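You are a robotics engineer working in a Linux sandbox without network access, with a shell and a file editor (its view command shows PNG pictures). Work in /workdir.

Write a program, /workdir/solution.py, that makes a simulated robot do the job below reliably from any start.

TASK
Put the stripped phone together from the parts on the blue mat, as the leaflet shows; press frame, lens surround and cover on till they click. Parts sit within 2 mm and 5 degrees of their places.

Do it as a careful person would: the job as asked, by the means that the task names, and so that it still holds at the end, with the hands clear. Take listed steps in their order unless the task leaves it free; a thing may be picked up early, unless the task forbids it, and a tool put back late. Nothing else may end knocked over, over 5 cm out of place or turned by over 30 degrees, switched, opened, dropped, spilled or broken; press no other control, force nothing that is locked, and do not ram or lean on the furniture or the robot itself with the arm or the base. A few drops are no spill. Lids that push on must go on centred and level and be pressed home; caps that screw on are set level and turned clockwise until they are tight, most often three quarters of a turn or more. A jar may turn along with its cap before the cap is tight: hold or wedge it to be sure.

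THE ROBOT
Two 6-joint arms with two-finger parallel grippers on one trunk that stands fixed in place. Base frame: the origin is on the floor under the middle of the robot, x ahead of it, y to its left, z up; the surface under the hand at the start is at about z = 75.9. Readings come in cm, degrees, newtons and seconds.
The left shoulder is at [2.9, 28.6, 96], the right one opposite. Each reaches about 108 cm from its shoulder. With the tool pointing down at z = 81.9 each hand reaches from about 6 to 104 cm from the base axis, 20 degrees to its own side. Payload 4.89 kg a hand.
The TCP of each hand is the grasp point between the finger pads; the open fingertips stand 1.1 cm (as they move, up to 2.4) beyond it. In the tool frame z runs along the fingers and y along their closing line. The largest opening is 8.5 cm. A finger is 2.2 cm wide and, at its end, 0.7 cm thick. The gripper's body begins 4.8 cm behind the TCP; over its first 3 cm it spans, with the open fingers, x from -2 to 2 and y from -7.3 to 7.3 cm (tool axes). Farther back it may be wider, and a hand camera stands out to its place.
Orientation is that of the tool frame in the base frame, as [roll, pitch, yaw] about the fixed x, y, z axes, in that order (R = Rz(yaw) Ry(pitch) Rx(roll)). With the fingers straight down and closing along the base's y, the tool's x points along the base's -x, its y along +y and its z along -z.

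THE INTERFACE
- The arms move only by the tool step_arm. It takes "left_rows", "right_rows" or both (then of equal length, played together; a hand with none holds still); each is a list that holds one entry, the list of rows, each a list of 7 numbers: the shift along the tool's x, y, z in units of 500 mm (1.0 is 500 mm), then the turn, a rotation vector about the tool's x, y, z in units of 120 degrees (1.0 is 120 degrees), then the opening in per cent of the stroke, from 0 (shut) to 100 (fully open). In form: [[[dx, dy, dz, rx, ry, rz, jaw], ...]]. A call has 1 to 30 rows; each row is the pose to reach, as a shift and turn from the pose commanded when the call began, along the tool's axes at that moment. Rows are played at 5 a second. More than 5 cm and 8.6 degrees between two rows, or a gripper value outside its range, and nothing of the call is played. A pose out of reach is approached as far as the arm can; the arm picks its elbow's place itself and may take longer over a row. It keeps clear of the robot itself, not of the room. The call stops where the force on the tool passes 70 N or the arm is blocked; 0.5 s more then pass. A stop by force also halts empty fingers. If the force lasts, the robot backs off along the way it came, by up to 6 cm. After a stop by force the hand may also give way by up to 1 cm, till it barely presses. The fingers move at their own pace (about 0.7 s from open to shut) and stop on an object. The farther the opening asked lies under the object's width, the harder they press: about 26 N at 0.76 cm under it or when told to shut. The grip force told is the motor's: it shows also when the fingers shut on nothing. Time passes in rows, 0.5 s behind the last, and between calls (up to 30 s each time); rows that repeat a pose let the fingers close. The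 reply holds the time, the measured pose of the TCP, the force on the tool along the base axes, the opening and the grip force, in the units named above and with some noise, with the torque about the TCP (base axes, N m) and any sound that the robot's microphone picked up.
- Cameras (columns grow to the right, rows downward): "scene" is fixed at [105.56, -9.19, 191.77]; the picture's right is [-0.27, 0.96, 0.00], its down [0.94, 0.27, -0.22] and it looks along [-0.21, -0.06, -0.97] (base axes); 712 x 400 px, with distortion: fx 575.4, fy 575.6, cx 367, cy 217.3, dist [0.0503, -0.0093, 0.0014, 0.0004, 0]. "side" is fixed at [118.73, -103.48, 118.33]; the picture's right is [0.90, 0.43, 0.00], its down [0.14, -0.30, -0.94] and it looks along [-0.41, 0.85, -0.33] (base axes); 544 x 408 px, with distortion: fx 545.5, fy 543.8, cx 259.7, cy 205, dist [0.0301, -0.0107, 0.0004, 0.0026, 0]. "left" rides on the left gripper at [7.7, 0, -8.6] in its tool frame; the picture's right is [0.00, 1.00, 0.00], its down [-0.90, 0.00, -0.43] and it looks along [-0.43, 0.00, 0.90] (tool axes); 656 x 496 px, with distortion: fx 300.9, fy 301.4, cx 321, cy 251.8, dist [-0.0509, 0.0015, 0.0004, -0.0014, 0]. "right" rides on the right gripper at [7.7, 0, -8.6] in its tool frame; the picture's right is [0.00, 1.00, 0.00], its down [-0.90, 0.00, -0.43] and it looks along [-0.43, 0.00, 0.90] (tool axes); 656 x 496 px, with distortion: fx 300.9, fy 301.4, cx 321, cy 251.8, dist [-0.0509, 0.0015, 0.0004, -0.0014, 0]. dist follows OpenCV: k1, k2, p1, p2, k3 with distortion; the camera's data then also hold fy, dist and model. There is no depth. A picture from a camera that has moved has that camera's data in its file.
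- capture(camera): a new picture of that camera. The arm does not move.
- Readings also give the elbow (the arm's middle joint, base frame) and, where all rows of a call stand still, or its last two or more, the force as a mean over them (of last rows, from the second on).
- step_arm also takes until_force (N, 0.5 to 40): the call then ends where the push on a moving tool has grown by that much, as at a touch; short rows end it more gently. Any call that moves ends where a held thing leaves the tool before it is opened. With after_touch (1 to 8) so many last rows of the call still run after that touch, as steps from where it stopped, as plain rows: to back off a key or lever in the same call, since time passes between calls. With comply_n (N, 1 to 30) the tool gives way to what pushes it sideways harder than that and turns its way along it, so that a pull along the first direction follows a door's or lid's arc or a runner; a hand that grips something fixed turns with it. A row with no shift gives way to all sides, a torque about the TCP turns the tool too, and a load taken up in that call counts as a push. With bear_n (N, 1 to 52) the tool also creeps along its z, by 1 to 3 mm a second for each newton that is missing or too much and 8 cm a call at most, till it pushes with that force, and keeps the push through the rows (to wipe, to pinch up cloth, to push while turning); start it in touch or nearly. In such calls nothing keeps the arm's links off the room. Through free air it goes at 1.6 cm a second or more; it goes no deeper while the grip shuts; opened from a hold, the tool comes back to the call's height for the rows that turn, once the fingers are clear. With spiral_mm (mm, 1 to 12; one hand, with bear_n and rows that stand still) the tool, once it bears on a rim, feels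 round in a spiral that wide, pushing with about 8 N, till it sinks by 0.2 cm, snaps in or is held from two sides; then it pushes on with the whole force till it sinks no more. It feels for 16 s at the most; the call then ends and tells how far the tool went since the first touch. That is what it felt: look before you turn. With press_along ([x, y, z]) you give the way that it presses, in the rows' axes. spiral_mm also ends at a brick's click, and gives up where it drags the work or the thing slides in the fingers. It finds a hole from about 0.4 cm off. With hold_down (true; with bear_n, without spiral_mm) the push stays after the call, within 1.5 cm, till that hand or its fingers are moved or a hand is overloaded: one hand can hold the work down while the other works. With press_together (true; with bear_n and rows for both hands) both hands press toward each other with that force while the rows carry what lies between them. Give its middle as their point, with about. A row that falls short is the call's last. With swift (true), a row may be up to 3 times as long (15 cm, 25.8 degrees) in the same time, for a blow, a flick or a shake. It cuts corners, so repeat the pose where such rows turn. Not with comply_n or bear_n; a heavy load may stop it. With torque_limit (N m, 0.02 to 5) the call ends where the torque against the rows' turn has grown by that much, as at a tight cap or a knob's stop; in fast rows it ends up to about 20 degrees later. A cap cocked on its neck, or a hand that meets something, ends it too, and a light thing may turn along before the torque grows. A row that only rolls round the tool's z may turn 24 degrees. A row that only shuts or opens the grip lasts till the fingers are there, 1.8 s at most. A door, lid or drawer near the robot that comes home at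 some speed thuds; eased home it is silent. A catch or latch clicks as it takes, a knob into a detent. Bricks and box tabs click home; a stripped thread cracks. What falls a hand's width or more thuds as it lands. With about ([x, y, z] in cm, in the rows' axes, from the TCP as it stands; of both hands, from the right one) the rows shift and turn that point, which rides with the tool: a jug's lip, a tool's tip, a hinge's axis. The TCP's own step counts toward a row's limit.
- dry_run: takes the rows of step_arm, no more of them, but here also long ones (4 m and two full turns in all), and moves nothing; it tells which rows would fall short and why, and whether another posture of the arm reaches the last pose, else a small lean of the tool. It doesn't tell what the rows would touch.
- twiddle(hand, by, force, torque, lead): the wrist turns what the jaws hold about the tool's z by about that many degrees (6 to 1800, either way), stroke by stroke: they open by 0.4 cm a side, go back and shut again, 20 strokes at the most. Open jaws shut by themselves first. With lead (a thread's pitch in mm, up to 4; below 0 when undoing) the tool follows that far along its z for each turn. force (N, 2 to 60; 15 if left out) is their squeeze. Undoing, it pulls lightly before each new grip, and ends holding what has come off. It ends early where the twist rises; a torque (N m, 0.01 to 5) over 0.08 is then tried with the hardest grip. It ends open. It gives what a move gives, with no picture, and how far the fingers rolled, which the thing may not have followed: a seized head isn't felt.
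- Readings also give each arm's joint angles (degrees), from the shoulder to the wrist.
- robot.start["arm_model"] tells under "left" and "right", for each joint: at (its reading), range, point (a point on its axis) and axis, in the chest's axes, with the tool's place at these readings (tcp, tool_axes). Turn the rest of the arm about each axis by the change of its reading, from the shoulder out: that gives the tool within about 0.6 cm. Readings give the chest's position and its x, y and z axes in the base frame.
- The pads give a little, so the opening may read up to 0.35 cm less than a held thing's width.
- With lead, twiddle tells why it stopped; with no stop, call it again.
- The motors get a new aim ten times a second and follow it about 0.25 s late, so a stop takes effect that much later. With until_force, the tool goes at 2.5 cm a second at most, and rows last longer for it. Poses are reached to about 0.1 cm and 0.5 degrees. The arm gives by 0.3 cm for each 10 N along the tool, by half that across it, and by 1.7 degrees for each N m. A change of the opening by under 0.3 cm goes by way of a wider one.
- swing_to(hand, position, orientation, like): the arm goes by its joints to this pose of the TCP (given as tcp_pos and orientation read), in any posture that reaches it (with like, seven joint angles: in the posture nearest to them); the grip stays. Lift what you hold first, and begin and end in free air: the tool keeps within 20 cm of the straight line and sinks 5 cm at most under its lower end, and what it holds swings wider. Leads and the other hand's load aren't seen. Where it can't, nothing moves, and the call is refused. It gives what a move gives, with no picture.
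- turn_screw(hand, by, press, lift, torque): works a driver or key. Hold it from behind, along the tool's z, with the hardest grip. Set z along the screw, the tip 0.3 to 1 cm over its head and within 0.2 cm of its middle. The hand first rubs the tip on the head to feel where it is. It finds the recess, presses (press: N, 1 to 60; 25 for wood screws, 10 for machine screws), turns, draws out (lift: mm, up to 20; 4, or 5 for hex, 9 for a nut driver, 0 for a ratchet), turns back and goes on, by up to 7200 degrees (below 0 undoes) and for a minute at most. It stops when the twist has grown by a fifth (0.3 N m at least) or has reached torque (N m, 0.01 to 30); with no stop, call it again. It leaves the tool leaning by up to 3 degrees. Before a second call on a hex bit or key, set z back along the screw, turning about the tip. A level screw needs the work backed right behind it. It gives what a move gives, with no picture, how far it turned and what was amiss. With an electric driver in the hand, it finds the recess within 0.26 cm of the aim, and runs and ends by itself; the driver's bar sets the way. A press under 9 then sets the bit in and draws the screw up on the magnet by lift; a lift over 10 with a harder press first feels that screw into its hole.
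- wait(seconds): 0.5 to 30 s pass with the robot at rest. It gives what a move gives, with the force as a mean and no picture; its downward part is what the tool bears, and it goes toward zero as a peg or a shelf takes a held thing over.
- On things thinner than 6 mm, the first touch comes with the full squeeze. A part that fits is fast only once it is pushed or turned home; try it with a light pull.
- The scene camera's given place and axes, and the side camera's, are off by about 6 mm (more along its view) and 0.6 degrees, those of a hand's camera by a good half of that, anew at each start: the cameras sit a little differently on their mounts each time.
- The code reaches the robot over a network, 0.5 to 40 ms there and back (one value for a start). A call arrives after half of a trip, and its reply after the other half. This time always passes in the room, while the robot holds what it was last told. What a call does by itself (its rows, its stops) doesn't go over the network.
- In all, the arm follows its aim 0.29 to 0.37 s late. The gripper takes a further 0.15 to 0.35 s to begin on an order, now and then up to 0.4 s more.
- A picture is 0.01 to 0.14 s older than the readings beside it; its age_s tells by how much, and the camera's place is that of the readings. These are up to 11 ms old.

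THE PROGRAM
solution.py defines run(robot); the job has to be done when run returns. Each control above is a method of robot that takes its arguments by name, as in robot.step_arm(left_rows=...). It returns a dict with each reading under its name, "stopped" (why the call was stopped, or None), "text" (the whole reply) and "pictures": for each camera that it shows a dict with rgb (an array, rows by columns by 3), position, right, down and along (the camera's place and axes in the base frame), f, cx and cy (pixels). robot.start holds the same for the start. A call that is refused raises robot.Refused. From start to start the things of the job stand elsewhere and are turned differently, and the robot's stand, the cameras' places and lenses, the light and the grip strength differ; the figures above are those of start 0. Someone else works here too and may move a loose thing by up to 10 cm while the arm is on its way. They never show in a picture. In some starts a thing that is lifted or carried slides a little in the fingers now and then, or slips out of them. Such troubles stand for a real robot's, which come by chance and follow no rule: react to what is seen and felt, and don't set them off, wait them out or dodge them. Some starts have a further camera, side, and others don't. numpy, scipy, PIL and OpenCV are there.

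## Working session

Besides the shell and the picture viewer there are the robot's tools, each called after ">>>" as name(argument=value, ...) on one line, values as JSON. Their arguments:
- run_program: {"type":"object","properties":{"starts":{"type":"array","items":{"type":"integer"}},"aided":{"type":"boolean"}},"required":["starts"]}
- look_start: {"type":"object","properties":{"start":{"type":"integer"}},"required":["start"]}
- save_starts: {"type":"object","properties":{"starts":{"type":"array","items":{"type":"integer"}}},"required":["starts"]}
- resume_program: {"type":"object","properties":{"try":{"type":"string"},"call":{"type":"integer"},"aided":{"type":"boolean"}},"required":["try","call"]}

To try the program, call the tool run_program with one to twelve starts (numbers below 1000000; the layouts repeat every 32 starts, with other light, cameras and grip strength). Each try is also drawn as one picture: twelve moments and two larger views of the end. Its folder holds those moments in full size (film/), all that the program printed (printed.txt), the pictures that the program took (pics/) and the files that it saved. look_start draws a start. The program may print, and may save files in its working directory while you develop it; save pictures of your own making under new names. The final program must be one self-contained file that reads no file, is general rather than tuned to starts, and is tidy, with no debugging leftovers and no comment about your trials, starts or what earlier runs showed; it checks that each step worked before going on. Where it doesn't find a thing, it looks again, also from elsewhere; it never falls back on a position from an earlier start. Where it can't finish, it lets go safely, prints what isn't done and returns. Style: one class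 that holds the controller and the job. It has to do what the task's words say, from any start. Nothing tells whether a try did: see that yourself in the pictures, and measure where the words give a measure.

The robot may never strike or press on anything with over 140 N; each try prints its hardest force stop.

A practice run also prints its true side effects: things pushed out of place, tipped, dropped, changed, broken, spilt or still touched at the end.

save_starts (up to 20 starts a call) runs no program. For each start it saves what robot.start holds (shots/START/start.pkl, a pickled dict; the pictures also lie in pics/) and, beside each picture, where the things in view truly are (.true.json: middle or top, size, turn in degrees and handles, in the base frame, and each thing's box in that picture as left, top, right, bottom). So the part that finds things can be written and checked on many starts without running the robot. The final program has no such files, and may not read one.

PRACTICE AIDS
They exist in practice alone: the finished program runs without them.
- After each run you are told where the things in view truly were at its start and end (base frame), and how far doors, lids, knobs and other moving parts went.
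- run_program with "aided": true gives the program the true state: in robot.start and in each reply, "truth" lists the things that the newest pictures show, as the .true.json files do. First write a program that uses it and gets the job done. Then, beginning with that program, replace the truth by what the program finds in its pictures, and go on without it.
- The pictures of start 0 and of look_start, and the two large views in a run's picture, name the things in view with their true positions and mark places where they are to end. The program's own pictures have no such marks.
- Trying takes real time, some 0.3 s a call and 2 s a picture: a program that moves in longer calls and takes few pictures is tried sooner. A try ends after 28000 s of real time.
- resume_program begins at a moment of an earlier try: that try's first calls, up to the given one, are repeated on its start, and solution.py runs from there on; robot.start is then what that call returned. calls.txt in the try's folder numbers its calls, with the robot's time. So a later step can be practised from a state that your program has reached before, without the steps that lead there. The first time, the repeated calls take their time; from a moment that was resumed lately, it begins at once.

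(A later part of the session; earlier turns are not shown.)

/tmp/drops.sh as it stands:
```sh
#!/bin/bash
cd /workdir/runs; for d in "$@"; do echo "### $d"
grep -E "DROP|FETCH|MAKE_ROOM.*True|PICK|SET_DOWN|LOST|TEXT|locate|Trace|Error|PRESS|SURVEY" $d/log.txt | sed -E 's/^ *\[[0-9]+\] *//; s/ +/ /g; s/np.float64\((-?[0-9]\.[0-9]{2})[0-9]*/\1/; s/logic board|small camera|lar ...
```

>>> run_program(starts=[25,10,2,6,22,3,38,14,15,4,8,11], aided=true)

```text
start 25: the program ran to its end; ended at 487 s after 281 calls; force stops 0; side effects: none; picture: runs/031_start25/film.png
truly, at the start (base frame, cm): logic board middle [90.6, -9.0, 77.5], turned -90.0 degrees; large camera middle [91.3, -16.8, 77.5], turned -90.0 degrees; small camera middle [91.3, -21.8, 77.5], turned -90.0 degrees; socket board middle [85.3, -16.8, 77.5], turned -90.0 degrees; phone loudspeaker middle [85.3, -22.3, 77.5], turned -90.0 degrees; vibration motor middle [78.3, -22.3, 77.5], turned -90.0 degrees; phone battery middle [80.3, -8.5, 77.5], turned -90.0 degrees; inner frame middle [82.8, 16.8, 77.6], turned -90.0 degrees; lens surround middle [78.3, -16.8, 77.5], turned -90.0 degrees; teal phone cover middle [84.6, 28.3, 77.4], turned -90.0 degrees; phone rebuild leaflet middle [75.8, -52.2, 89.2], turned -100.0 degrees; phone chassis middle [82.8, 4.0, 78.2], turned -90.0 degrees; blue repair mat middle [82.8, 4.0, 77.1], turned -90.0 degrees
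truly, at the end (base frame, cm): logic board middle [90.6, -9.0, 77.5], turned -90.0 degrees; large camera middle [91.2, -16.8, 77.5], turned -90.0 degrees; small camera middle [91.2, -21.8, 77.5], turned -90.0 degrees; socket board middle [85.2, -16.8, 77.5], turned -90.0 degrees; phone loudspeaker middle [85.2, -22.3, 77.5], turned -90.0 degrees; vibration motor middle [78.2, -22.3, 77.5], turned -90.0 degrees; phone battery middle [82.0, 4.0, 78.3], turned -90.0 degrees; inner frame middle [82.8, 16.8, 77.6], turned -90.0 degrees; lens surround middle [78.2, -16.8, 77.5], turned -90.0 degrees; teal phone cover middle [84.6, 28.3, 77.4], turned -90.0 degrees; phone chassis middle [82.8, 4.0, 78.2], turned -90.0 degrees; blue repair mat middle [82.8, 4.0, 77.1], turned -90.0 degrees; phone rebuild leaflet middle [75.8, -52.2, 89.2], turned -100.0 degrees; screw tray middle [102.5, 20.0, 76.6], turned -86.0 degrees; solder reel middle [107.2, 10.0, 77.1], turned -90.0 degrees; jar lid middle [102.0, 37.5, 82.1], turned -90.0 degrees
truly, parts that move: glue remover switch slides from 0 (shut) to 6 (open) mm: 0 at the start, 0 to 0 on the way, 0 at the end; screwdriver swivel turns from 0 (shut) to 360 (open) degrees: 0 at the start, 0 to 0 on the way, 0 at the end
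calls 281 clock 486.6 catches 0 real 693s

start 10: the program ran to its end; ended at 594 s after 332 calls; force stops 0; side effects: none; picture: runs/031_start10/film.png
truly, at the start (base frame, cm): logic board middle [90.6, -4.0, 77.5], turned -90.0 degrees; large camera middle [91.3, -11.8, 77.5], turned -90.0 degrees; small camera middle [91.3, -16.8, 77.5], turned -90.0 degrees; socket board middle [85.3, -11.8, 77.5], turned -90.0 degrees; phone loudspeaker middle [85.3, -17.3, 77.5], turned -90.0 degrees; vibration motor middle [78.3, -17.3, 77.5], turned -90.0 degrees; phone battery middle [80.3, -3.5, 77.5], turned -90.0 degrees; inner frame middle [82.8, 21.8, 77.6], turned -90.0 degrees; lens surround middle [78.3, -11.8, 77.5], turned -90.0 degrees; teal phone cover middle [84.6, 33.3, 77.4], turned -90.0 degrees; phone chassis middle [82.8, 9.0, 78.2], turned -90.0 degrees; blue repair mat middle [82.8, 9.0, 77.1], turned -90.0 degrees; phone rebuild leaflet middle [75.1, -49.1, 89.2], turned -103.0 degrees
truly, at the end (base frame, cm): logic board middle [90.6, -4.0, 77.5], turned -90.0 degrees; large camera middle [91.3, -11.8, 77.5], turned -90.0 degrees; small camera middle [91.3, -16.8, 77.5], turned -90.0 degrees; socket board middle [85.3, -11.8, 77.5], turned -90.0 degrees; phone loudspeaker middle [85.3, -17.3, 77.5], turned -90.0 degrees; vibration motor middle [78.3, -17.3, 77.5], turned -90.0 degrees; phone battery middle [81.5, 1.9, 77.5], turned -90.0 degrees; inner frame middle [82.8, 21.8, 77.6], turned -90.0 degrees; lens surround middle [78.3, -11.8, 77.5], turned -90.0 degrees; teal phone cover middle [84.6, 33.3, 77.4], turned -90.0 degrees; phone chassis middle [82.8, 8.9, 78.2], turned -90.0 degrees; blue repair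 mat middle [82.8, 9.0, 77.1], turned -90.0 degrees; screw tray middle [102.5, 25.0, 76.6], turned -86.0 degrees; solder reel middle [107.2, 15.0, 77.1], turned -90.0 degrees; phone rebuild leaflet middle [75.1, -49.1, 89.2], turned -103.0 degrees; jar lid middle [102.0, 42.5, 82.1], turned -90.0 degrees
truly, parts that move: glue remover switch slides from 0 (shut) to 6 (open) mm: 0 at the start, 0 to 0 on the way, 0 at the end; screwdriver swivel turns from 0 (shut) to 360 (open) degrees: 0 at the start, 0 to 0 on the way, 0 at the end
The battery slipped out of the fingers; looking for it.
calls 332 clock 594.2 catches 0 real 728s

start 2: the program ran to its end; ended at 581 s after 331 calls; force stops 0; side effects: none; picture: runs/031_start2/film.png
truly, at the start (base frame, cm): logic board middle [85.6, -9.0, 77.5], turned -90.0 degrees; large camera middle [86.3, -16.8, 77.5], turned -90.0 degrees; small camera middle [86.3, -21.8, 77.5], turned -90.0 degrees; socket board middle [80.3, -16.8, 77.5], turned -90.0 degrees; phone loudspeaker middle [80.3, -22.3, 77.5], turned -90.0 degrees; vibration motor middle [73.3, -22.3, 77.5], turned -90.0 degrees; phone battery middle [75.3, -8.5, 77.5], turned -90.0 degrees; inner frame middle [77.8, 16.8, 77.6], turned -90.0 degrees; lens surround middle [73.3, -16.8, 77.5], turned -90.0 degrees; teal phone cover middle [79.6, 28.3, 77.4], turned -90.0 degrees; phone rebuild leaflet middle [71.2, -54.1, 89.2], turned -99.0 degrees; phone chassis middle [77.8, 4.0, 78.2], turned -90.0 degrees; blue repair mat middle [77.8, 4.0, 77.1], turned -90.0 degrees; electric glue remover middle [93.3, -32.2, 77.2], turned -38.0 degrees
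truly, at the end (base frame, cm): logic board middle [85.6, -9.0, 77.5], turned -90.0 degrees; large camera middle [86.3, -16.8, 77.5], turned -90.0 degrees; small camera middle [86.3, -21.8, 77.5], turned -90.0 degrees; socket board middle [80.3, -16.8, 77.5], turned -90.0 degrees; phone loudspeaker middle [80.3, -22.3, 77.5], turned -90.0 degrees; vibration motor middle [73.3, -22.3, 77.5], turned -90.0 degrees; phone battery middle [78.3, -3.0, 77.5], turned -91.0 degrees; inner frame middle [77.8, 16.8, 77.6], turned -90.0 degrees; lens surround middle [73.3, -16.8, 77.5], turned -90.0 degrees; teal phone cover middle [79.6, 28.3, 77.4], turned -90.0 degrees; phone chassis middle [77.8, 4.0, 78.2], turned -90.0 degrees; blue repair mat middle [77.8, 4.0, 77.1], turned -90.0 degrees; phone rebuild leaflet middle [71.2, -54.1, 89.2], turned -99.0 degrees; screw tray middle [97.5, 20.0, 76.6], turned -86.0 degrees; solder reel middle [102.2, 10.0, 77.1], turned -90.0 degrees; jar lid middle [97.0, 37.5, 82.1], turned -90.0 degrees
truly, parts that move: glue remover switch slides from 0 (shut) to 6 (open) mm: 0 at the start, 0 to 0 on the way, 0 at the end; screwdriver swivel turns from 0 (shut) to 360 (open) degrees: 0 at the start, 0 to 0 on the way, 0 at the end
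The battery slipped out of the fingers; looking for it.
calls 331 clock 581.0 catches 0 real 738s

start 6: the program ran to its end; ended at 1917 s after 701 calls; force stops 0; side effects: none; picture: runs/031_start6/film.png
truly, at the start (base frame, cm): logic board middle [85.6, 6.0, 77.5], turned -90.0 degrees; large camera middle [86.3, -1.8, 77.5], turned -90.0 degrees; small camera middle [86.3, -6.8, 77.5], turned -90.0 degrees; socket board middle [80.3, -1.8, 77.5], turned -90.0 degrees; phone loudspeaker middle [80.3, -7.3, 77.5], turned -90.0 degrees; vibration motor middle [73.3, -7.3, 77.5], turned -90.0 degrees; phone battery middle [75.3, 6.5, 77.5], turned -90.0 degrees; inner frame middle [77.8, 31.8, 77.6], turned -90.0 degrees; lens surround middle [73.3, -1.8, 77.5], turned -90.0 degrees; teal phone cover middle [79.6, 43.3, 77.4], turned -90.0 degrees; phone rebuild leaflet middle [69.2, -36.1, 89.2], turned -104.0 degrees; phone chassis middle [77.8, 19.0, 78.2], turned -90.0 degrees; blue repair mat middle [77.8, 19.0, 77.1], turned -90.0 degrees
truly, at the end (base frame, cm): logic board middle [85.6, 6.0, 77.5], turned -90.0 degrees; large camera middle [86.3, -1.8, 77.5], turned -90.0 degrees; small camera middle [86.3, -6.8, 77.5], turned -90.0 degrees; socket board middle [80.3, -1.8, 77.5], turned -90.0 degrees; phone loudspeaker middle [80.3, -7.3, 77.5], turned -90.0 degrees; vibration motor middle [73.3, -7.3, 77.5], turned -90.0 degrees; phone battery middle [75.3, 6.5, 77.5], turned -90.0 degrees; inner frame middle [77.8, 31.8, 77.6], turned -90.0 degrees; lens surround middle [67.6, 9.9, 76.7], turned 90.0 degrees; teal phone cover middle [79.6, 43.3, 77.4], turned -90.0 degrees; phone chassis middle [77.8, 19.0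, 78.2], turned -90.0 degrees; blue repair mat middle [77.8, 19.0, 77.1], turned -90.0 degrees; phone rebuild leaflet middle [69.2, -36.1, 89.2], turned -104.0 degrees; screw tray middle [97.5, 35.0, 76.6], turned -86.0 degrees; solder reel middle [102.2, 25.0, 77.1], turned -90.0 degrees; jar lid middle [97.0, 52.5, 82.1], turned -90.0 degrees
truly, parts that move: glue remover switch slides from 0 (shut) to 6 (open) mm: 0 at the start, 0 to 0 on the way, 0 at the end; screwdriver swivel turns from 0 (shut) to 360 (open) degrees: 0 at the start, 0 to 0 on the way, 0 at the end; glue remover rod turns from 0 (shut) to 360 (open) degrees: 0 at the start, 0 to 0 on the way, 0 at the end
calls 701 clock 1917.0 catches 0 real 2302s

start 22: the program ran to its end; ended at 1082 s after 347 calls; force stops 0; side effects: none; picture: runs/031_start22/film.png
truly, at the start (base frame, cm): logic board middle [90.6, -4.0, 77.5], turned -90.0 degrees; large camera middle [91.3, -11.8, 77.5], turned -90.0 degrees; small camera middle [91.3, -16.8, 77.5], turned -90.0 degrees; socket board middle [85.3, -11.8, 77.5], turned -90.0 degrees; phone loudspeaker middle [85.3, -17.3, 77.5], turned -90.0 degrees; vibration motor middle [78.3, -17.3, 77.5], turned -90.0 degrees; phone battery middle [80.3, -3.5, 77.5], turned -90.0 degrees; inner frame middle [82.8, 21.8, 77.6], turned -90.0 degrees; lens surround middle [78.3, -11.8, 77.5], turned -90.0 degrees; teal phone cover middle [84.6, 33.3, 77.4], turned -90.0 degrees; phone rebuild leaflet middle [74.6, -48.8, 89.2], turned -105.0 degrees; phone chassis middle [82.8, 9.0, 78.2], turned -90.0 degrees; blue repair mat middle [82.8, 9.0, 77.1], turned -90.0 degrees
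truly, at the end (base frame, cm): logic board middle [90.6, -4.0, 77.5], turned -90.0 degrees; large camera middle [91.3, -11.8, 77.5], turned -90.0 degrees; small camera middle [91.3, -16.8, 77.5], turned -90.0 degrees; socket board middle [85.3, -11.8, 77.5], turned -90.0 degrees; phone loudspeaker middle [77.5, 6.4, 78.6], turned 90.0 degrees; vibration motor middle [78.3, -17.3, 77.5], turned -90.0 degrees; phone battery middle [80.3, -3.5, 77.5], turned -90.0 degrees; inner frame middle [82.8, 21.8, 77.6], turned -90.0 degrees; lens surround middle [78.3, -11.8, 77.5], turned -90.0 degrees; teal phone cover middle [84.6, 33.3, 77.4], turned -90.0 degrees; phone chassis middle [82.8, 9.0, 78.2], turned -90.0 degrees; blue repair mat middle [82.8, 9.0, 77.1], turned -90.0 degrees; phone rebuild leaflet middle [74.6, -48.8, 89.2], turned -105.0 degrees; screw tray middle [102.5, 25.0, 76.6], turned -86.0 degrees; solder reel middle [107.2, 15.0, 77.1], turned -90.0 degrees; jar lid middle [102.0, 42.5, 82.1], turned -90.0 degrees
truly, parts that move: glue remover switch slides from 0 (shut) to 6 (open) mm: 0 at the start, 0 to 0 on the way, 0 at the end; screwdriver swivel turns from 0 (shut) to 360 (open) degrees: 0 at the start, 0 to 0 on the way, 0 at the end; glue remover rod turns from 0 (shut) to 360 (open) degrees: 0 at the start, 0 to 0 on the way, 0 at the end
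calls 347 clock 1082.4 catches 0 real 1506s

start 3: the program ran to its end; ended at 367 s after 167 calls; force stops 0; side effects: none; picture: runs/031_start3/film.png
truly, at the start (base frame, cm): logic board middle [80.6, -4.0, 77.5], turned -90.0 degrees; large camera middle [81.3, -11.8, 77.5], turned -90.0 degrees; small camera middle [81.3, -16.8, 77.5], turned -90.0 degrees; socket board middle [75.3, -11.8, 77.5], turned -90.0 degrees; phone loudspeaker middle [75.3, -17.3, 77.5], turned -90.0 degrees; vibration motor middle [68.3, -17.3, 77.5], turned -90.0 degrees; phone battery middle [70.3, -3.5, 77.5], turned -90.0 degrees; inner frame middle [72.8, 21.8, 77.6], turned -90.0 degrees; lens surround middle [68.3, -11.8, 77.5], turned -90.0 degrees; teal phone cover middle [74.6, 33.3, 77.4], turned -90.0 degrees; phone rebuild leaflet middle [64.7, -46.8, 89.2], turned -103.0 degrees; phone chassis middle [72.8, 9.0, 78.2], turned -90.0 degrees; glue remover switch middle [87.8, -26.7, 78.7], slid to 0.0 (shut 0.0, open 0.6); blue repair mat middle [72.8, 9.0, 77.1], turned -90.0 degrees; electric glue remover middle [88.3, -27.2, 77.2], turned -38.0 degrees; opened phone middle [91.1, -40.2, 76.6], turned -9.0 degrees
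truly, at the end (base frame, cm): logic board middle [80.6, -4.0, 77.5], turned -90.0 degrees; large camera middle [81.3, -11.8, 77.5], turned -90.0 degrees; small camera middle [81.3, -16.8, 77.5], turned -90.0 degrees; socket board middle [75.3, -11.8, 77.5], turned -90.0 degrees; phone loudspeaker middle [66.3, 11.4, 78.5], turned 88.0 degrees; vibration motor middle [68.3, -17.3, 77.5], turned -90.0 degrees; phone battery middle [70.3, -3.5, 77.5], turned -90.0 degrees; inner frame middle [72.8, 21.8, 77.6], turned -90.0 degrees; lens surround middle [68.3, -11.8, 77.5], turned -90.0 degrees; teal phone cover middle [74.6, 33.3, 77.4], turned -90.0 degrees; phone chassis middle [72.8, 9.0, 78.2], turned -90.0 degrees; phone rebuild leaflet middle [64.7, -46.8, 89.2], turned -103.0 degrees; blue repair mat middle [72.8, 9.0, 77.1], turned -90.0 degrees; electric glue remover middle [88.3, -27.2, 77.2], turned -38.0 degrees; opened phone middle [91.1, -40.2, 76.6], turned -9.0 degrees; glue remover rod middle [94.4, -31.9, 77.3], turned to 0.0 degrees (shut 0.0, open 360.0)
truly, parts that move: glue remover switch slides from 0 (shut) to 6 (open) mm: 0 at the start, 0 to 0 on the way, 0 at the end; screwdriver swivel turns from 0 (shut) to 360 (open) degrees: 0 at the start, 0 to 0 on the way, 0 at the end; glue remover rod turns from 0 (shut) to 360 (open) degrees: 0 at the start, 0 to 0 on the way, 0 at the end
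calls 167 clock 366.6 catches 0 real 604s

start 38: the program ran to its end; ended at 648 s after 267 calls; force stops 0; side effects: none; picture: runs/031_start38/film.png
truly, at the start (base frame, cm): logic board middle [85.6, 6.0, 77.5], turned -90.0 degrees; large camera middle [86.3, -1.8, 77.5], turned -90.0 degrees; small camera middle [86.3, -6.8, 77.5], turned -90.0 degrees; socket board middle [80.3, -1.8, 77.5], turned -90.0 degrees; phone loudspeaker middle [80.3, -7.3, 77.5], turned -90.0 degrees; vibration motor middle [73.3, -7.3, 77.5], turned -90.0 degrees; phone battery middle [75.3, 6.5, 77.5], turned -90.0 degrees; inner frame middle [77.8, 31.8, 77.6], turned -90.0 degrees; lens surround middle [73.3, -1.8, 77.5], turned -90.0 degrees; teal phone cover middle [79.6, 43.3, 77.4], turned -90.0 degrees; phone rebuild leaflet middle [69.2, -36.1, 89.2], turned -104.0 degrees; glue remover switch middle [92.8, -16.7, 78.7], slid to 0.0 (shut 0.0, open 0.6); phone chassis middle [77.8, 19.0, 78.2], turned -90.0 degrees; electric glue remover middle [93.3, -17.2, 77.2], turned -38.0 degrees; blue repair mat middle [77.8, 19.0, 77.1], turned -90.0 degrees; opened phone middle [96.1, -30.2, 76.6], turned -9.0 degrees
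truly, at the end (base frame, cm): logic board middle [85.6, 6.0, 77.5], turned -90.0 degrees; large camera middle [86.3, -1.8, 77.5], turned -90.0 degrees; small camera middle [86.3, -6.8, 77.5], turned -90.0 degrees; socket board middle [71.0, 18.6, 78.5], turned 90.0 degrees; phone loudspeaker middle [80.3, -7.3, 77.5], turned -90.0 degrees; vibration motor middle [73.3, -7.3, 77.5], turned -90.0 degrees; phone battery middle [75.3, 6.5, 77.5], turned -90.0 degrees; inner frame middle [77.8, 31.8, 77.6], turned -90.0 degrees; lens surround middle [73.3, -1.8, 77.5], turned -90.0 degrees; teal phone cover middle [79.6, 43.3, 77.4], turned -90.0 degrees; phone rebuild leaflet middle [69.2, -36.1, 89.2], turned -104.0 degrees; phone chassis middle [77.8, 19.0, 78.2], turned -90.0 degrees; blue repair mat middle [77.8, 19.0, 77.1], turned -90.0 degrees; screw tray middle [97.5, 35.0, 76.6], turned -86.0 degrees; glue remover switch middle [92.8, -16.7, 78.7], slid to 0.0 (shut 0.0, open 0.6); electric glue remover middle [93.3, -17.2, 77.2], turned -38.0 degrees
truly, parts that move: glue remover switch slides from 0 (shut) to 6 (open) mm: 0 at the start, 0 to 0 on the way, 0 at the end; screwdriver swivel turns from 0 (shut) to 360 (open) degrees: 0 at the start, 0 to 0 on the way, 0 at the end
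The socket board slipped out of the fingers; looking for it.
calls 267 clock 648.2 catches 0 real 958s

start 14: the program ran to its end; ended at 360 s after 189 calls; force stops 0; side effects: none; picture: runs/031_start14/film.png
truly, at the start (base frame, cm): logic board middle [90.6, 1.0, 77.5], turned -90.0 degrees; large camera middle [91.3, -6.8, 77.5], turned -90.0 degrees; small camera middle [91.3, -11.8, 77.5], turned -90.0 degrees; socket board middle [85.3, -6.8, 77.5], turned -90.0 degrees; phone loudspeaker middle [85.3, -12.3, 77.5], turned -90.0 degrees; vibration motor middle [78.3, -12.3, 77.5], turned -90.0 degrees; phone battery middle [80.3, 1.5, 77.5], turned -90.0 degrees; inner frame middle [82.8, 26.8, 77.6], turned -90.0 degrees; lens surround middle [78.3, -6.8, 77.5], turned -90.0 degrees; teal phone cover middle [84.6, 38.3, 77.4], turned -90.0 degrees; phone rebuild leaflet middle [75.6, -45.4, 89.2], turned -103.0 degrees; phone chassis middle [82.8, 14.0, 78.2], turned -90.0 degrees; blue repair mat middle [82.8, 14.0, 77.1], turned -90.0 degrees
truly, at the end (base frame, cm): logic board middle [90.6, 1.0, 77.5], turned -90.0 degrees; large camera middle [91.3, -6.8, 77.5], turned -90.0 degrees; small camera middle [91.3, -11.8, 77.5], turned -90.0 degrees; socket board middle [76.2, 13.8, 78.4], turned 90.0 degrees; phone loudspeaker middle [85.3, -12.3, 77.5], turned -90.0 degrees; vibration motor middle [78.3, -12.3, 77.5], turned -90.0 degrees; phone battery middle [80.6, 1.4, 77.5], turned -92.0 degrees; inner frame middle [82.8, 26.8, 77.6], turned -90.0 degrees; lens surround middle [78.3, -6.8, 77.5], turned -90.0 degrees; teal phone cover middle [84.6, 38.3, 77.4], turned -90.0 degrees; phone chassis middle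 [82.8, 14.0, 78.2], turned -90.0 degrees; blue repair mat middle [82.8, 14.0, 77.1], turned -90.0 degrees; phone rebuild leaflet middle [75.6, -45.4, 89.2], turned -103.0 degrees; screw tray middle [102.5, 30.0, 76.6], turned -86.0 degrees; solder reel middle [107.2, 20.0, 77.1], turned -90.0 degrees; jar lid middle [102.0, 47.5, 82.1], turned -90.0 degrees
truly, parts that move: glue remover switch slides from 0 (shut) to 6 (open) mm: 0 at the start, 0 to 0 on the way, 0 at the end; screwdriver swivel turns from 0 (shut) to 360 (open) degrees: 0 at the start, 0 to 0 on the way, 0 at the end; glue remover rod turns from 0 (shut) to 360 (open) degrees: 0 at the start, 0 to 0 on the way, 0 at the end
calls 189 clock 360.2 catches 0 real 514s

start 15: the program ran to its end; ended at 419 s after 206 calls; force stops 0; side effects: none; picture: runs/031_start15/film.png
truly, at the start (base frame, cm): logic board middle [85.6, -4.0, 77.5], turned -90.0 degrees; large camera middle [86.3, -11.8, 77.5], turned -90.0 degrees; small camera middle [86.3, -16.8, 77.5], turned -90.0 degrees; socket board middle [80.3, -11.8, 77.5], turned -90.0 degrees; phone loudspeaker middle [80.3, -17.3, 77.5], turned -90.0 degrees; vibration motor middle [73.3, -17.3, 77.5], turned -90.0 degrees; phone battery middle [75.3, -3.5, 77.5], turned -90.0 degrees; inner frame middle [77.8, 21.8, 77.6], turned -90.0 degrees; lens surround middle [73.3, -11.8, 77.5], turned -90.0 degrees; teal phone cover middle [79.6, 33.3, 77.4], turned -90.0 degrees; phone rebuild leaflet middle [69.5, -46.7, 89.2], turned -106.0 degrees; phone chassis middle [77.8, 9.0, 78.2], turned -90.0 degrees; blue repair mat middle [77.8, 9.0, 77.1], turned -90.0 degrees
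truly, at the end (base frame, cm): logic board middle [83.6, 9.0, 78.3], turned -90.0 degrees; large camera middle [86.3, -11.8, 77.5], turned -90.0 degrees; small camera middle [82.7, 11.0, 78.4], turned -90.0 degrees; socket board middle [80.3, -11.8, 77.5], turned -90.0 degrees; phone loudspeaker middle [80.3, -17.3, 77.5], turned -90.0 degrees; vibration motor middle [73.3, -17.3, 77.5], turned -90.0 degrees; phone battery middle [75.3, -3.5, 77.5], turned -90.0 degrees; inner frame middle [77.8, 21.8, 77.6], turned -90.0 degrees; lens surround middle [73.3, -11.8, 77.5], turned -90.0 degrees; teal phone cover middle [79.6, 33.3, 77.4], turned -90.0 degrees; phone chassis middle [77.8, 9.0, 78.2], turned -90.0 degrees; blue repair mat middle [77.8, 9.0, 77.1], turned -90.0 degrees; phone rebuild leaflet middle [69.5, -46.7, 89.2], turned -106.0 degrees; screw tray middle [97.5, 25.0, 76.6], turned -86.0 degrees; solder reel middle [102.2, 15.0, 77.1], turned -90.0 degrees; jar lid middle [97.0, 42.5, 82.1], turned -90.0 degrees
truly, parts that move: glue remover switch slides from 0 (shut) to 6 (open) mm: 0 at the start, 0 to 0 on the way, 0 at the end; screwdriver swivel turns from 0 (shut) to 360 (open) degrees: 0 at the start, 0 to 0 on the way, 0 at the end; glue remover rod turns from 0 (shut) to 360 (open) degrees: 0 at the start, 0 to 0 on the way, 0 at the end
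calls 206 clock 418.7 catches 0 real 680s

start 4: the program ran to its end; ended at 1092 s after 494 calls; force stops 0; side effects: none; picture: runs/031_start4/film.png
truly, at the start (base frame, cm): logic board middle [80.6, -4.0, 77.5], turned -90.0 degrees; large camera middle [81.3, -11.8, 77.5], turned -90.0 degrees; small camera middle [81.3, -16.8, 77.5], turned -90.0 degrees; socket board middle [75.3, -11.8, 77.5], turned -90.0 degrees; phone loudspeaker middle [75.3, -17.3, 77.5], turned -90.0 degrees; vibration motor middle [68.3, -17.3, 77.5], turned -90.0 degrees; phone battery middle [70.3, -3.5, 77.5], turned -90.0 degrees; inner frame middle [72.8, 21.8, 77.6], turned -90.0 degrees; lens surround middle [68.3, -11.8, 77.5], turned -90.0 degrees; teal phone cover middle [74.6, 33.3, 77.4], turned -90.0 degrees; phone chassis middle [72.8, 9.0, 78.2], turned -90.0 degrees; blue repair mat middle [72.8, 9.0, 77.1], turned -90.0 degrees; phone rebuild leaflet middle [65.0, -49.6, 89.2], turned -104.0 degrees; screw tray middle [92.5, 25.0, 76.6], turned -86.0 degrees; jar lid middle [92.0, 42.5, 82.1], turned -90.0 degrees; solder reel middle [97.2, 15.0, 77.1], turned -90.0 degrees
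truly, at the end (base frame, cm): logic board middle [78.5, 8.9, 78.3], turned -90.0 degrees; large camera middle [78.3, 4.1, 77.2], turned -1.0 degrees; small camera middle [81.3, -16.8, 77.5], turned -90.0 degrees; socket board middle [75.3, -11.8, 77.5], turned -90.0 degrees; phone loudspeaker middle [75.3, -17.3, 77.5], turned -90.0 degrees; vibration motor middle [68.3, -17.3, 77.5], turned -90.0 degrees; phone battery middle [70.3, -3.5, 77.5], turned -90.0 degrees; inner frame middle [72.8, 21.8, 77.6], turned -90.0 degrees; lens surround middle [68.3, -11.8, 77.5], turned -90.0 degrees; teal phone cover middle [74.6, 33.3, 77.4], turned -90.0 degrees; phone chassis middle [72.8, 9.0, 78.2], turned -90.0 degrees; blue repair mat middle [72.8, 9.0, 77.1], turned -90.0 degrees; phone rebuild leaflet middle [65.0, -49.6, 89.2], turned -104.0 degrees; screw tray middle [92.5, 25.0, 76.6], turned -86.0 degrees; solder reel middle [97.2, 15.0, 77.1], turned -90.0 degrees; jar lid middle [92.0, 42.5, 82.1], turned -90.0 degrees
truly, parts that move: glue remover switch slides from 0 (shut) to 6 (open) mm: 0 at the start, 0 to 0 on the way, 0 at the end; screwdriver swivel turns from 0 (shut) to 360 (open) degrees: 0 at the start, 0 to 0 on the way, 0 at the end; glue remover rod turns from 0 (shut) to 360 (open) degrees: 0 at the start, 0 to 0 on the way, 0 at the end
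calls 494 clock 1092.2 catches 0 real 1453s

start 8: the program ran to its end; ended at 218 s after 115 calls; force stops 0; side effects: none; picture: runs/031_start8/film.png
truly, at the start (base frame, cm): logic board middle [85.6, -4.0, 77.5], turned -90.0 degrees; large camera middle [86.3, -11.8, 77.5], turned -90.0 degrees; small camera middle [86.3, -16.8, 77.5], turned -90.0 degrees; socket board middle [80.3, -11.8, 77.5], turned -90.0 degrees; phone loudspeaker middle [80.3, -17.3, 77.5], turned -90.0 degrees; vibration motor middle [73.3, -17.3, 77.5], turned -90.0 degrees; phone battery middle [75.3, -3.5, 77.5], turned -90.0 degrees; inner frame middle [77.8, 21.8, 77.6], turned -90.0 degrees; lens surround middle [73.3, -11.8, 77.5], turned -90.0 degrees; teal phone cover middle [79.6, 33.3, 77.4], turned -90.0 degrees; phone rebuild leaflet middle [70.9, -49.8, 89.2], turned -102.0 degrees; electric glue remover middle [93.3, -27.2, 77.2], turned -38.0 degrees; phone chassis middle [77.8, 9.0, 78.2], turned -90.0 degrees; opened phone middle [96.1, -40.2, 76.6], turned -9.0 degrees; blue repair mat middle [77.8, 9.0, 77.1], turned -90.0 degrees; charging plug middle [94.6, -49.9, 76.7], turned -9.0 degrees
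truly, at the end (base frame, cm): logic board middle [85.6, -4.0, 77.5], turned -90.0 degrees; large camera middle [86.3, -11.8, 77.5], turned -90.0 degrees; small camera middle [86.3, -16.8, 77.5], turned -90.0 degrees; socket board middle [80.3, -11.8, 77.5], turned -90.0 degrees; phone loudspeaker middle [80.3, -17.3, 77.5], turned -90.0 degrees; vibration motor middle [71.8, 6.2, 78.3], turned -91.0 degrees; phone battery middle [75.3, -3.5, 77.5], turned -90.0 degrees; inner frame middle [77.8, 21.8, 77.6], turned -90.0 degrees; lens surround middle [73.3, -11.8, 77.5], turned -90.0 degrees; teal phone cover middle [79.6, 33.3, 77.4], turned -90.0 degrees; phone rebuild leaflet middle [70.9, -49.8, 89.2], turned -102.0 degrees; phone chassis middle [77.8, 9.0, 78.2], turned -90.0 degrees; blue repair mat middle [77.8, 9.0, 77.1], turned -90.0 degrees; electric glue remover middle [93.3, -27.2, 77.2], turned -38.0 degrees; opened phone middle [96.1, -40.2, 76.6], turned -9.0 degrees; charging plug middle [94.6, -49.9, 76.7], turned -9.0 degrees
truly, parts that move: glue remover switch slides from 0 (shut) to 6 (open) mm: 0 at the start, 0 to 0 on the way, 0 at the end; screwdriver swivel turns from 0 (shut) to 360 (open) degrees: 0 at the start, 0 to 0 on the way, 0 at the end; glue remover rod turns from 0 (shut) to 360 (open) degrees: 0 at the start, 0 to 0 on the way, 0 at the end
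calls 115 clock 217.6 catches 0 real 300s

start 11: the program ran to its end; ended at 352 s after 197 calls; force stops 0; side effects: none; picture: runs/031_start11/film.png
truly, at the start (base frame, cm): logic board middle [85.6, -4.0, 77.5], turned -90.0 degrees; large camera middle [86.3, -11.8, 77.5], turned -90.0 degrees; small camera middle [86.3, -16.8, 77.5], turned -90.0 degrees; socket board middle [80.3, -11.8, 77.5], turned -90.0 degrees; phone loudspeaker middle [80.3, -17.3, 77.5], turned -90.0 degrees; vibration motor middle [73.3, -17.3, 77.5], turned -90.0 degrees; phone battery middle [75.3, -3.5, 77.5], turned -90.0 degrees; inner frame middle [77.8, 21.8, 77.6], turned -90.0 degrees; lens surround middle [73.3, -11.8, 77.5], turned -90.0 degrees; teal phone cover middle [79.6, 33.3, 77.4], turned -90.0 degrees; phone rebuild leaflet middle [69.8, -51.0, 89.2], turned -105.0 degrees; phone chassis middle [77.8, 9.0, 78.2], turned -90.0 degrees; blue repair mat middle [77.8, 9.0, 77.1], turned -90.0 degrees
truly, at the end (base frame, cm): logic board middle [85.6, -4.0, 77.5], turned -90.0 degrees; large camera middle [86.3, -11.8, 77.5], turned -90.0 degrees; small camera middle [86.3, -16.8, 77.5], turned -90.0 degrees; socket board middle [80.3, -11.8, 77.5], turned -90.0 degrees; phone loudspeaker middle [80.3, -17.3, 77.5], turned -90.0 degrees; vibration motor middle [73.3, -17.3, 77.5], turned -90.0 degrees; phone battery middle [75.3, -3.5, 77.5], turned -90.0 degrees; inner frame middle [77.8, 9.0, 78.4], turned -90.0 degrees; lens surround middle [83.6, 10.9, 78.8], turned -90.0 degrees; teal phone cover middle [79.6, 33.3, 77.4], turned -90.0 degrees; phone chassis middle [77.8, 9.0, 78.2], turned -90.0 degrees; blue repair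 mat middle [77.8, 9.0, 77.1], turned -90.0 degrees; phone rebuild leaflet middle [69.8, -51.0, 89.2], turned -105.0 degrees; screw tray middle [97.5, 25.0, 76.6], turned -86.0 degrees; solder reel middle [102.2, 15.0, 77.1], turned -90.0 degrees; jar lid middle [97.0, 42.5, 82.1], turned -90.0 degrees
truly, parts that move: glue remover switch slides from 0 (shut) to 6 (open) mm: 0 at the start, 0 to 0 on the way, 0 at the end; screwdriver swivel turns from 0 (shut) to 360 (open) degrees: 0 at the start, 0 to 0 on the way, 0 at the end; glue remover rod turns from 0 (shut) to 360 (open) degrees: 0 at the start, 0 to 0 on the way, 0 at the end
calls 197 clock 351.9 catches 2 real 476s
```

```bash
cd /workdir; cp dev/job_v7.py solution.py; bash /tmp/drops.sh $(cd runs; ls -d 031_*) | cut -c1-520; cd runs; for s in 6 22 3 38 14 4; do echo -n "$s: "; grep -E "DROP|TRUTH (lens|phone loud|socket|large)" 031_start$s/log.txt | sed -E 's/.*DROP [a-z ]+ ([-0-9.]+) ([-0-9.]+).*/|drop \1,\2:/; s/.*\], ([-0-9.]+), ([0-9]+), .*/\2/' | uniq | tr '\n' ' '; echo; done
```

```text
### 031_start10
survey (-2.5,-12.4,-0.8 r-0,0,-0) P OK 0  
  DROP -1.4,-6.4: (-1.2,-6.6,-0.7 r15,0,-1) SHOVE (-1.3,-6.6,-0.7 r15,0,-0) SHOVE (-1.3,-6.6,-0.8 r15,-0,-0) SHOVE (-0.0,-6.6,-0.8 r15,-0,-0) p-FAIL (-0.0,-6.6,-0.8 r15,-0,-0) SHOVE (-1.3,-6.6,-0.8 r15,-0,-0) SHOVE (0.4,-6.7,-0.7 r15,0,-0) SHOVE (1.2,-6.7,-0.7 r15,0,-0) SHOVE (-1.2,-6.7,-0.8 r15,-0,0) LOST p-FAIL (-1.2,-6.7,-0.7 r15,0,0) SHOVE (-1.3,-6.7,-0.7 r15,0,0) SHOVE (0.4,-6.8,-0.8 r14,0,-0) SHOVE FETCH FAILED 

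### 031_start11
survey (-0.0,12.8,-0.8 r-0,0,-0) P snap PRESS  -> (-0.02), True) (-4.4,-20.8,-0.8 r0,0,0) P OK 0  
  DROP 3.2,-4.2: (3.0,-5.0,-0.6 r52,0,0) P D (1.4,10.0,-1.6 r0,0,0) P OK 1  
  DROP 4,-2: (3.8,-1.7,0.6 r0,-0,-0) P OK 0  
  DROP 2.5,-5.6: (2.4,-5.2,-0.8 r44,0,-0) P D (1.4,10.0,-1.6 r-0,0,-0) P OK 1 snap PRESS  -> (0.03), True) 

### 031_start14
survey (2.5,-20.7,-0.8 r0,0,0) P D (-9.4,-10.1,-1.6 r-0,-0,-0) P OK 1  
  DROP -4.5,-5.5: (-4.4,-5.3,-0.7 r38,0,-1) P D (-9.5,-10.0,-1.6 r0,-0,-1) P OK 1  
  DROP -2.5,-9.8: (-2.5,-9.9,-0.4 r-0,-0,0) P OK 0  
  DROP -4.8,-4.6: (-5.2,-6.6,-1.4 r0,-0,163) p-FAIL (-5.1,-6.6,-1.6 r-0,-0,-17) P OK 1 PRESS  -> (0.05), True) 

### 031_start15
survey (7.6,-13.0,-0.8 r0,0,0) P PRESS  -> (0.01), True) (8.2,-25.8,-0.8 r-0,-0,0) P D (3.9,-8.8,-1.6 r0,-0,0) P OK 1  
  DROP 5.2,-1.0: (5.0,-1.0,0.3 r-0,0,-1) P OK 0  
  DROP 5.6,-5.6: (5.3,-5.2,-0.8 r-0,-0,-1) p-FAIL (5.5,-5.6,-1.6 r0,0,1) P OK 1  
  DROP 5.0,1.0: locate  -> None None survey (6.5,1.8,0.1 r-0,0,0) p-FAIL (4.9,0.8,0.3 r0,0,1) P OK 1 PRESS  -> (-0.00), True) 

### 031_start2
survey (-2.5,-12.4,-0.8 r-0,-0,-0) P OK 0  
  DROP -1.4,-6.5: (-1.3,-6.3,-0.7 r15,0,-0) SHOVE (-1.3,-6.3,-0.7 r16,0,0) SHOVE (0.1,-6.4,-0.7 r15,0,-0) SHOVE (-1.3,-6.5,-0.7 r16,0,0) p-FAIL (-1.3,-6.5,-0.7 r16,0,-0) SHOVE (-1.3,-6.4,-0.6 r12,-0,-0) SHOVE (-0.0,-6.5,-0.7 r16,0,-0) SHOVE (1.2,-6.6,-0.7 r15,0,0) SHOVE (-0.7,-6.7,-0.8 r14,-0,0) LOST p-FAIL (-0.7,-6.7,-0.7 r15,0,0) SHOVE (-1.3,-6.8,-0.8 r15,0,-0) SHOVE (-1.3,-6.8,-0.8 r14,-0,-0) SHOVE FETCH FAILED 

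### 031_start22
survey (2.5,-26.2,-0.8 r0,0,-0) P D (-10.0,-10.0,-1.6 r-0,0,-0) P OK 1  
  DROP -4.5,-5.3: (-4.5,-5.1,-0.9 r49,0,-0) P D (-9.9,-9.9,-1.6 r0,0,0) P OK 1  
  DROP -4.8,-4.3: (-5.1,-6.5,-1.6 r0,-0,-14) P OK 0  
  DROP -5.2,-2.6: locate  -> None None survey locate  -> None None locate  -> None None survey locate  -> None None locate  -> None None survey locate  -> None None locate  -> None None survey locate  -> None None locate  -> None None survey locate  -> None None locate  -> None None survey locate  -> None None locate  -> None None survey locate  -> None None locate  -> None None survey locate  -> None None locate  -> None None survey locate  -> None None locate  -> None None survey locate  -> None None locate  -> N

### 031_start25
survey (-2.5,-12.4,-0.8 r-0,-0,0) P OK 0  
  DROP -1.4,-6.4: (-1.4,-6.3,-0.5 r16,2,-0) SHOVE (-6.7,-6.3,-0.5 r20,-0,-0) SHOVE (-8.3,-7.4,-0.6 r19,2,13) P D (-2.6,-12.8,-0.8 r-0,0,2) P OK 3  
  DROP -1.5,-6.8: (-1.7,-6.8,-0.6 r15,2,0) SHOVE (-6.7,-7.4,-0.8 r14,0,5) SHOVE (-6.8,-7.4,-0.8 r14,0,5) SHOVE (-6.2,-7.4,-0.8 r12,-0,2) P OK 3 PRESS  -> (0.00), True) 

### 031_start3
survey (2.4,-26.2,-0.8 r0,0,-0) P OK 0  
  DROP -4.5,-5.4: (-4.5,-5.1,-0.9 r48,0,-0) P D (-9.9,-9.9,-1.6 r0,-0,-1) P OK 1  
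  DROP -3,-9.6: (-2.9,-9.6,-0.4 r0,0,0) P OK 0  
  DROP -4.6,-4.9: locate  -> None None survey locate  -> None None (-4.7,-7.0,-1.6 r0,0,-1) P OK 1 PRESS  -> (0.19), np.False_) 

### 031_start38
survey (2.4,-20.8,-0.8 r0,-0,0) P OK 0  
  DROP -4.5,-5.3: locate  -> None None survey locate  -> None None locate  -> None None locate  -> None None survey locate  -> None None locate  -> None None (-4.5,-5.0,-0.6 r39,2,0) P D (-9.9,-9.9,-1.6 r-0,-0,1) P OK 3  
  DROP -4.8,-4.3: (-5.3,-6.6,-1.6 r-0,-0,-9) P OK 0  
  DROP -5.6,-2.2: (-5.4,-2.3,0.4 r-0,-0,179) p-FAIL (-5.6,-2.3,0.4 r0,-0,-179) p-FAIL (-5.6,-2.2,0.4 r-0,0,179) P OK 2 <left> LOST  
  DROP -4.3,-5.8: (-4.2,-5.3,-0.6 r0,-55,168) P D (-9.9,-9.9,-1.6 r-0,-0,178) P OK 1 PRESS  -> (0.28), np.False_) 

### 031_start4
survey (7.8,-12.9,-0.8 r0,0,0) P PRESS  -> (0.00), True) (8.5,-20.7,-0.8 r-0,-0,-0) P D (4.4,-9.0,-1.6 r-0,-0,-0) P OK 1  
  DROP 6.8,-1.0: (6.7,-0.9,0.2 r-0,-0,0) P OK 0  
  DROP 7.1,-6: (7.0,-6.0,-1.6 r-0,-0,0) P OK 0  
  DROP 6.7,1.2: (6.7,1.2,0.3 r-0,0,-0) P OK 0  
  DROP 7,-4.3: locate  -> None None survey locate  -> None None (-7.2,5.4,-3.0 r-16,7,6) p-FAIL locate  -> None None survey locate  -> None None (-6.4,2.2,-0.0 r0,0,-1) p-FAIL locate  -> None None survey locate  -> None None (-6.3,2.2,0.0 r0,0,-0) p-FAIL (-6.5,2.1,0.1 r0,-0,-0) p-FAIL (-6.5,2.1,0.0 r-0,-0,-0) p-FAIL locate  -> None None survey locate  -> None None (-9.7,2.2,-2.5 r-0,-0,-0) p-FAIL locate  -> None None survey locate  -> None None (-9.8,2.2,-2.6 r-0,-0,-0) p-FAIL (-6.6,2.1,0.1 r-0,-0,-0) SHOVE locate 

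### 031_start6
survey (-4.5,-20.7,-0.8 r0,0,0) P OK 0  
  DROP 2.5,-5.3: (2.4,-5.0,-0.7 r49,0,0) P D (-10.0,-9.0,-1.6 r0,0,0) P OK 1  
  DROP 3.2,-4.4: locate  -> None None survey locate  -> None None locate  -> None None locate  -> None None survey locate  -> None None locate  -> None None locate  -> None None survey locate  -> None None locate  -> None None locate  -> None None survey locate  -> None None locate  -> None None locate  -> None None survey (2.8,-6.8,-1.6 r-0,0,-10) p-FAIL locate  -> None None survey locate  -> None None locate  -> None None locate  -> None None survey locate  -> None None locate  -> None None locate  -> None None s
  DROP 2.0,-5.8: locate  -> None None survey locate  -> None None locate  -> None None (1.8,-5.4,-0.9 r36,0,-0) P D locate  -> None None survey locate  -> None None locate  -> None None locate  -> None None survey locate  -> None None locate  -> None None locate  -> None None survey locate  -> None None locate  -> None None locate  -> None None survey locate  -> None None locate  -> None None locate  -> None None survey locate  -> None None locate  -> None None locate  -> None None survey locate  -> None None locat

### 031_start8
survey (-4.4,-26.3,-0.8 r0,-0,0) P OK 0  
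  DROP -6,-4.3: (-6.0,-4.2,0.1 r-0,-0,2) P OK 0  
  DROP -5.9,-5.6: (-5.9,-5.9,-1.6 r0,-0,-0) P OK 0  
  DROP -5.6,-10: (-5.5,-10.0,-0.3 r-0,0,-3) P OK 0 PRESS  -> (0.00), True) 

6: 6 |drop 2.5,-5.3: 48 0 1 |drop 3.2,-4.4: 180 179 |drop 2.0,-5.8: 144 180 
22: 2 0 1 |drop -4.5,-5.3: 50 0 |drop -4.8,-4.3: 180 179 |drop -5.2,-2.6: 180 
3: 1 |drop -4.5,-5.4: 49 0 1 |drop -3,-9.6: 0 |drop -4.6,-4.9: 180 179 
38: 1 |drop -4.5,-5.3: 44 0 |drop -4.8,-4.3: 178 179 |drop -5.6,-2.2: 178 |drop -4.3,-5.8: 144 178 176 
14: 2 0 1 |drop -4.5,-5.5: 39 0 |drop -2.5,-9.8: 0 |drop -4.8,-4.6: 178 176 
4: 1 0 |drop 6.8,-1.0: 0 |drop 7.1,-6: 0 1 |drop 6.7,1.2: 0 |drop 7,-4.3: 29 90 
```

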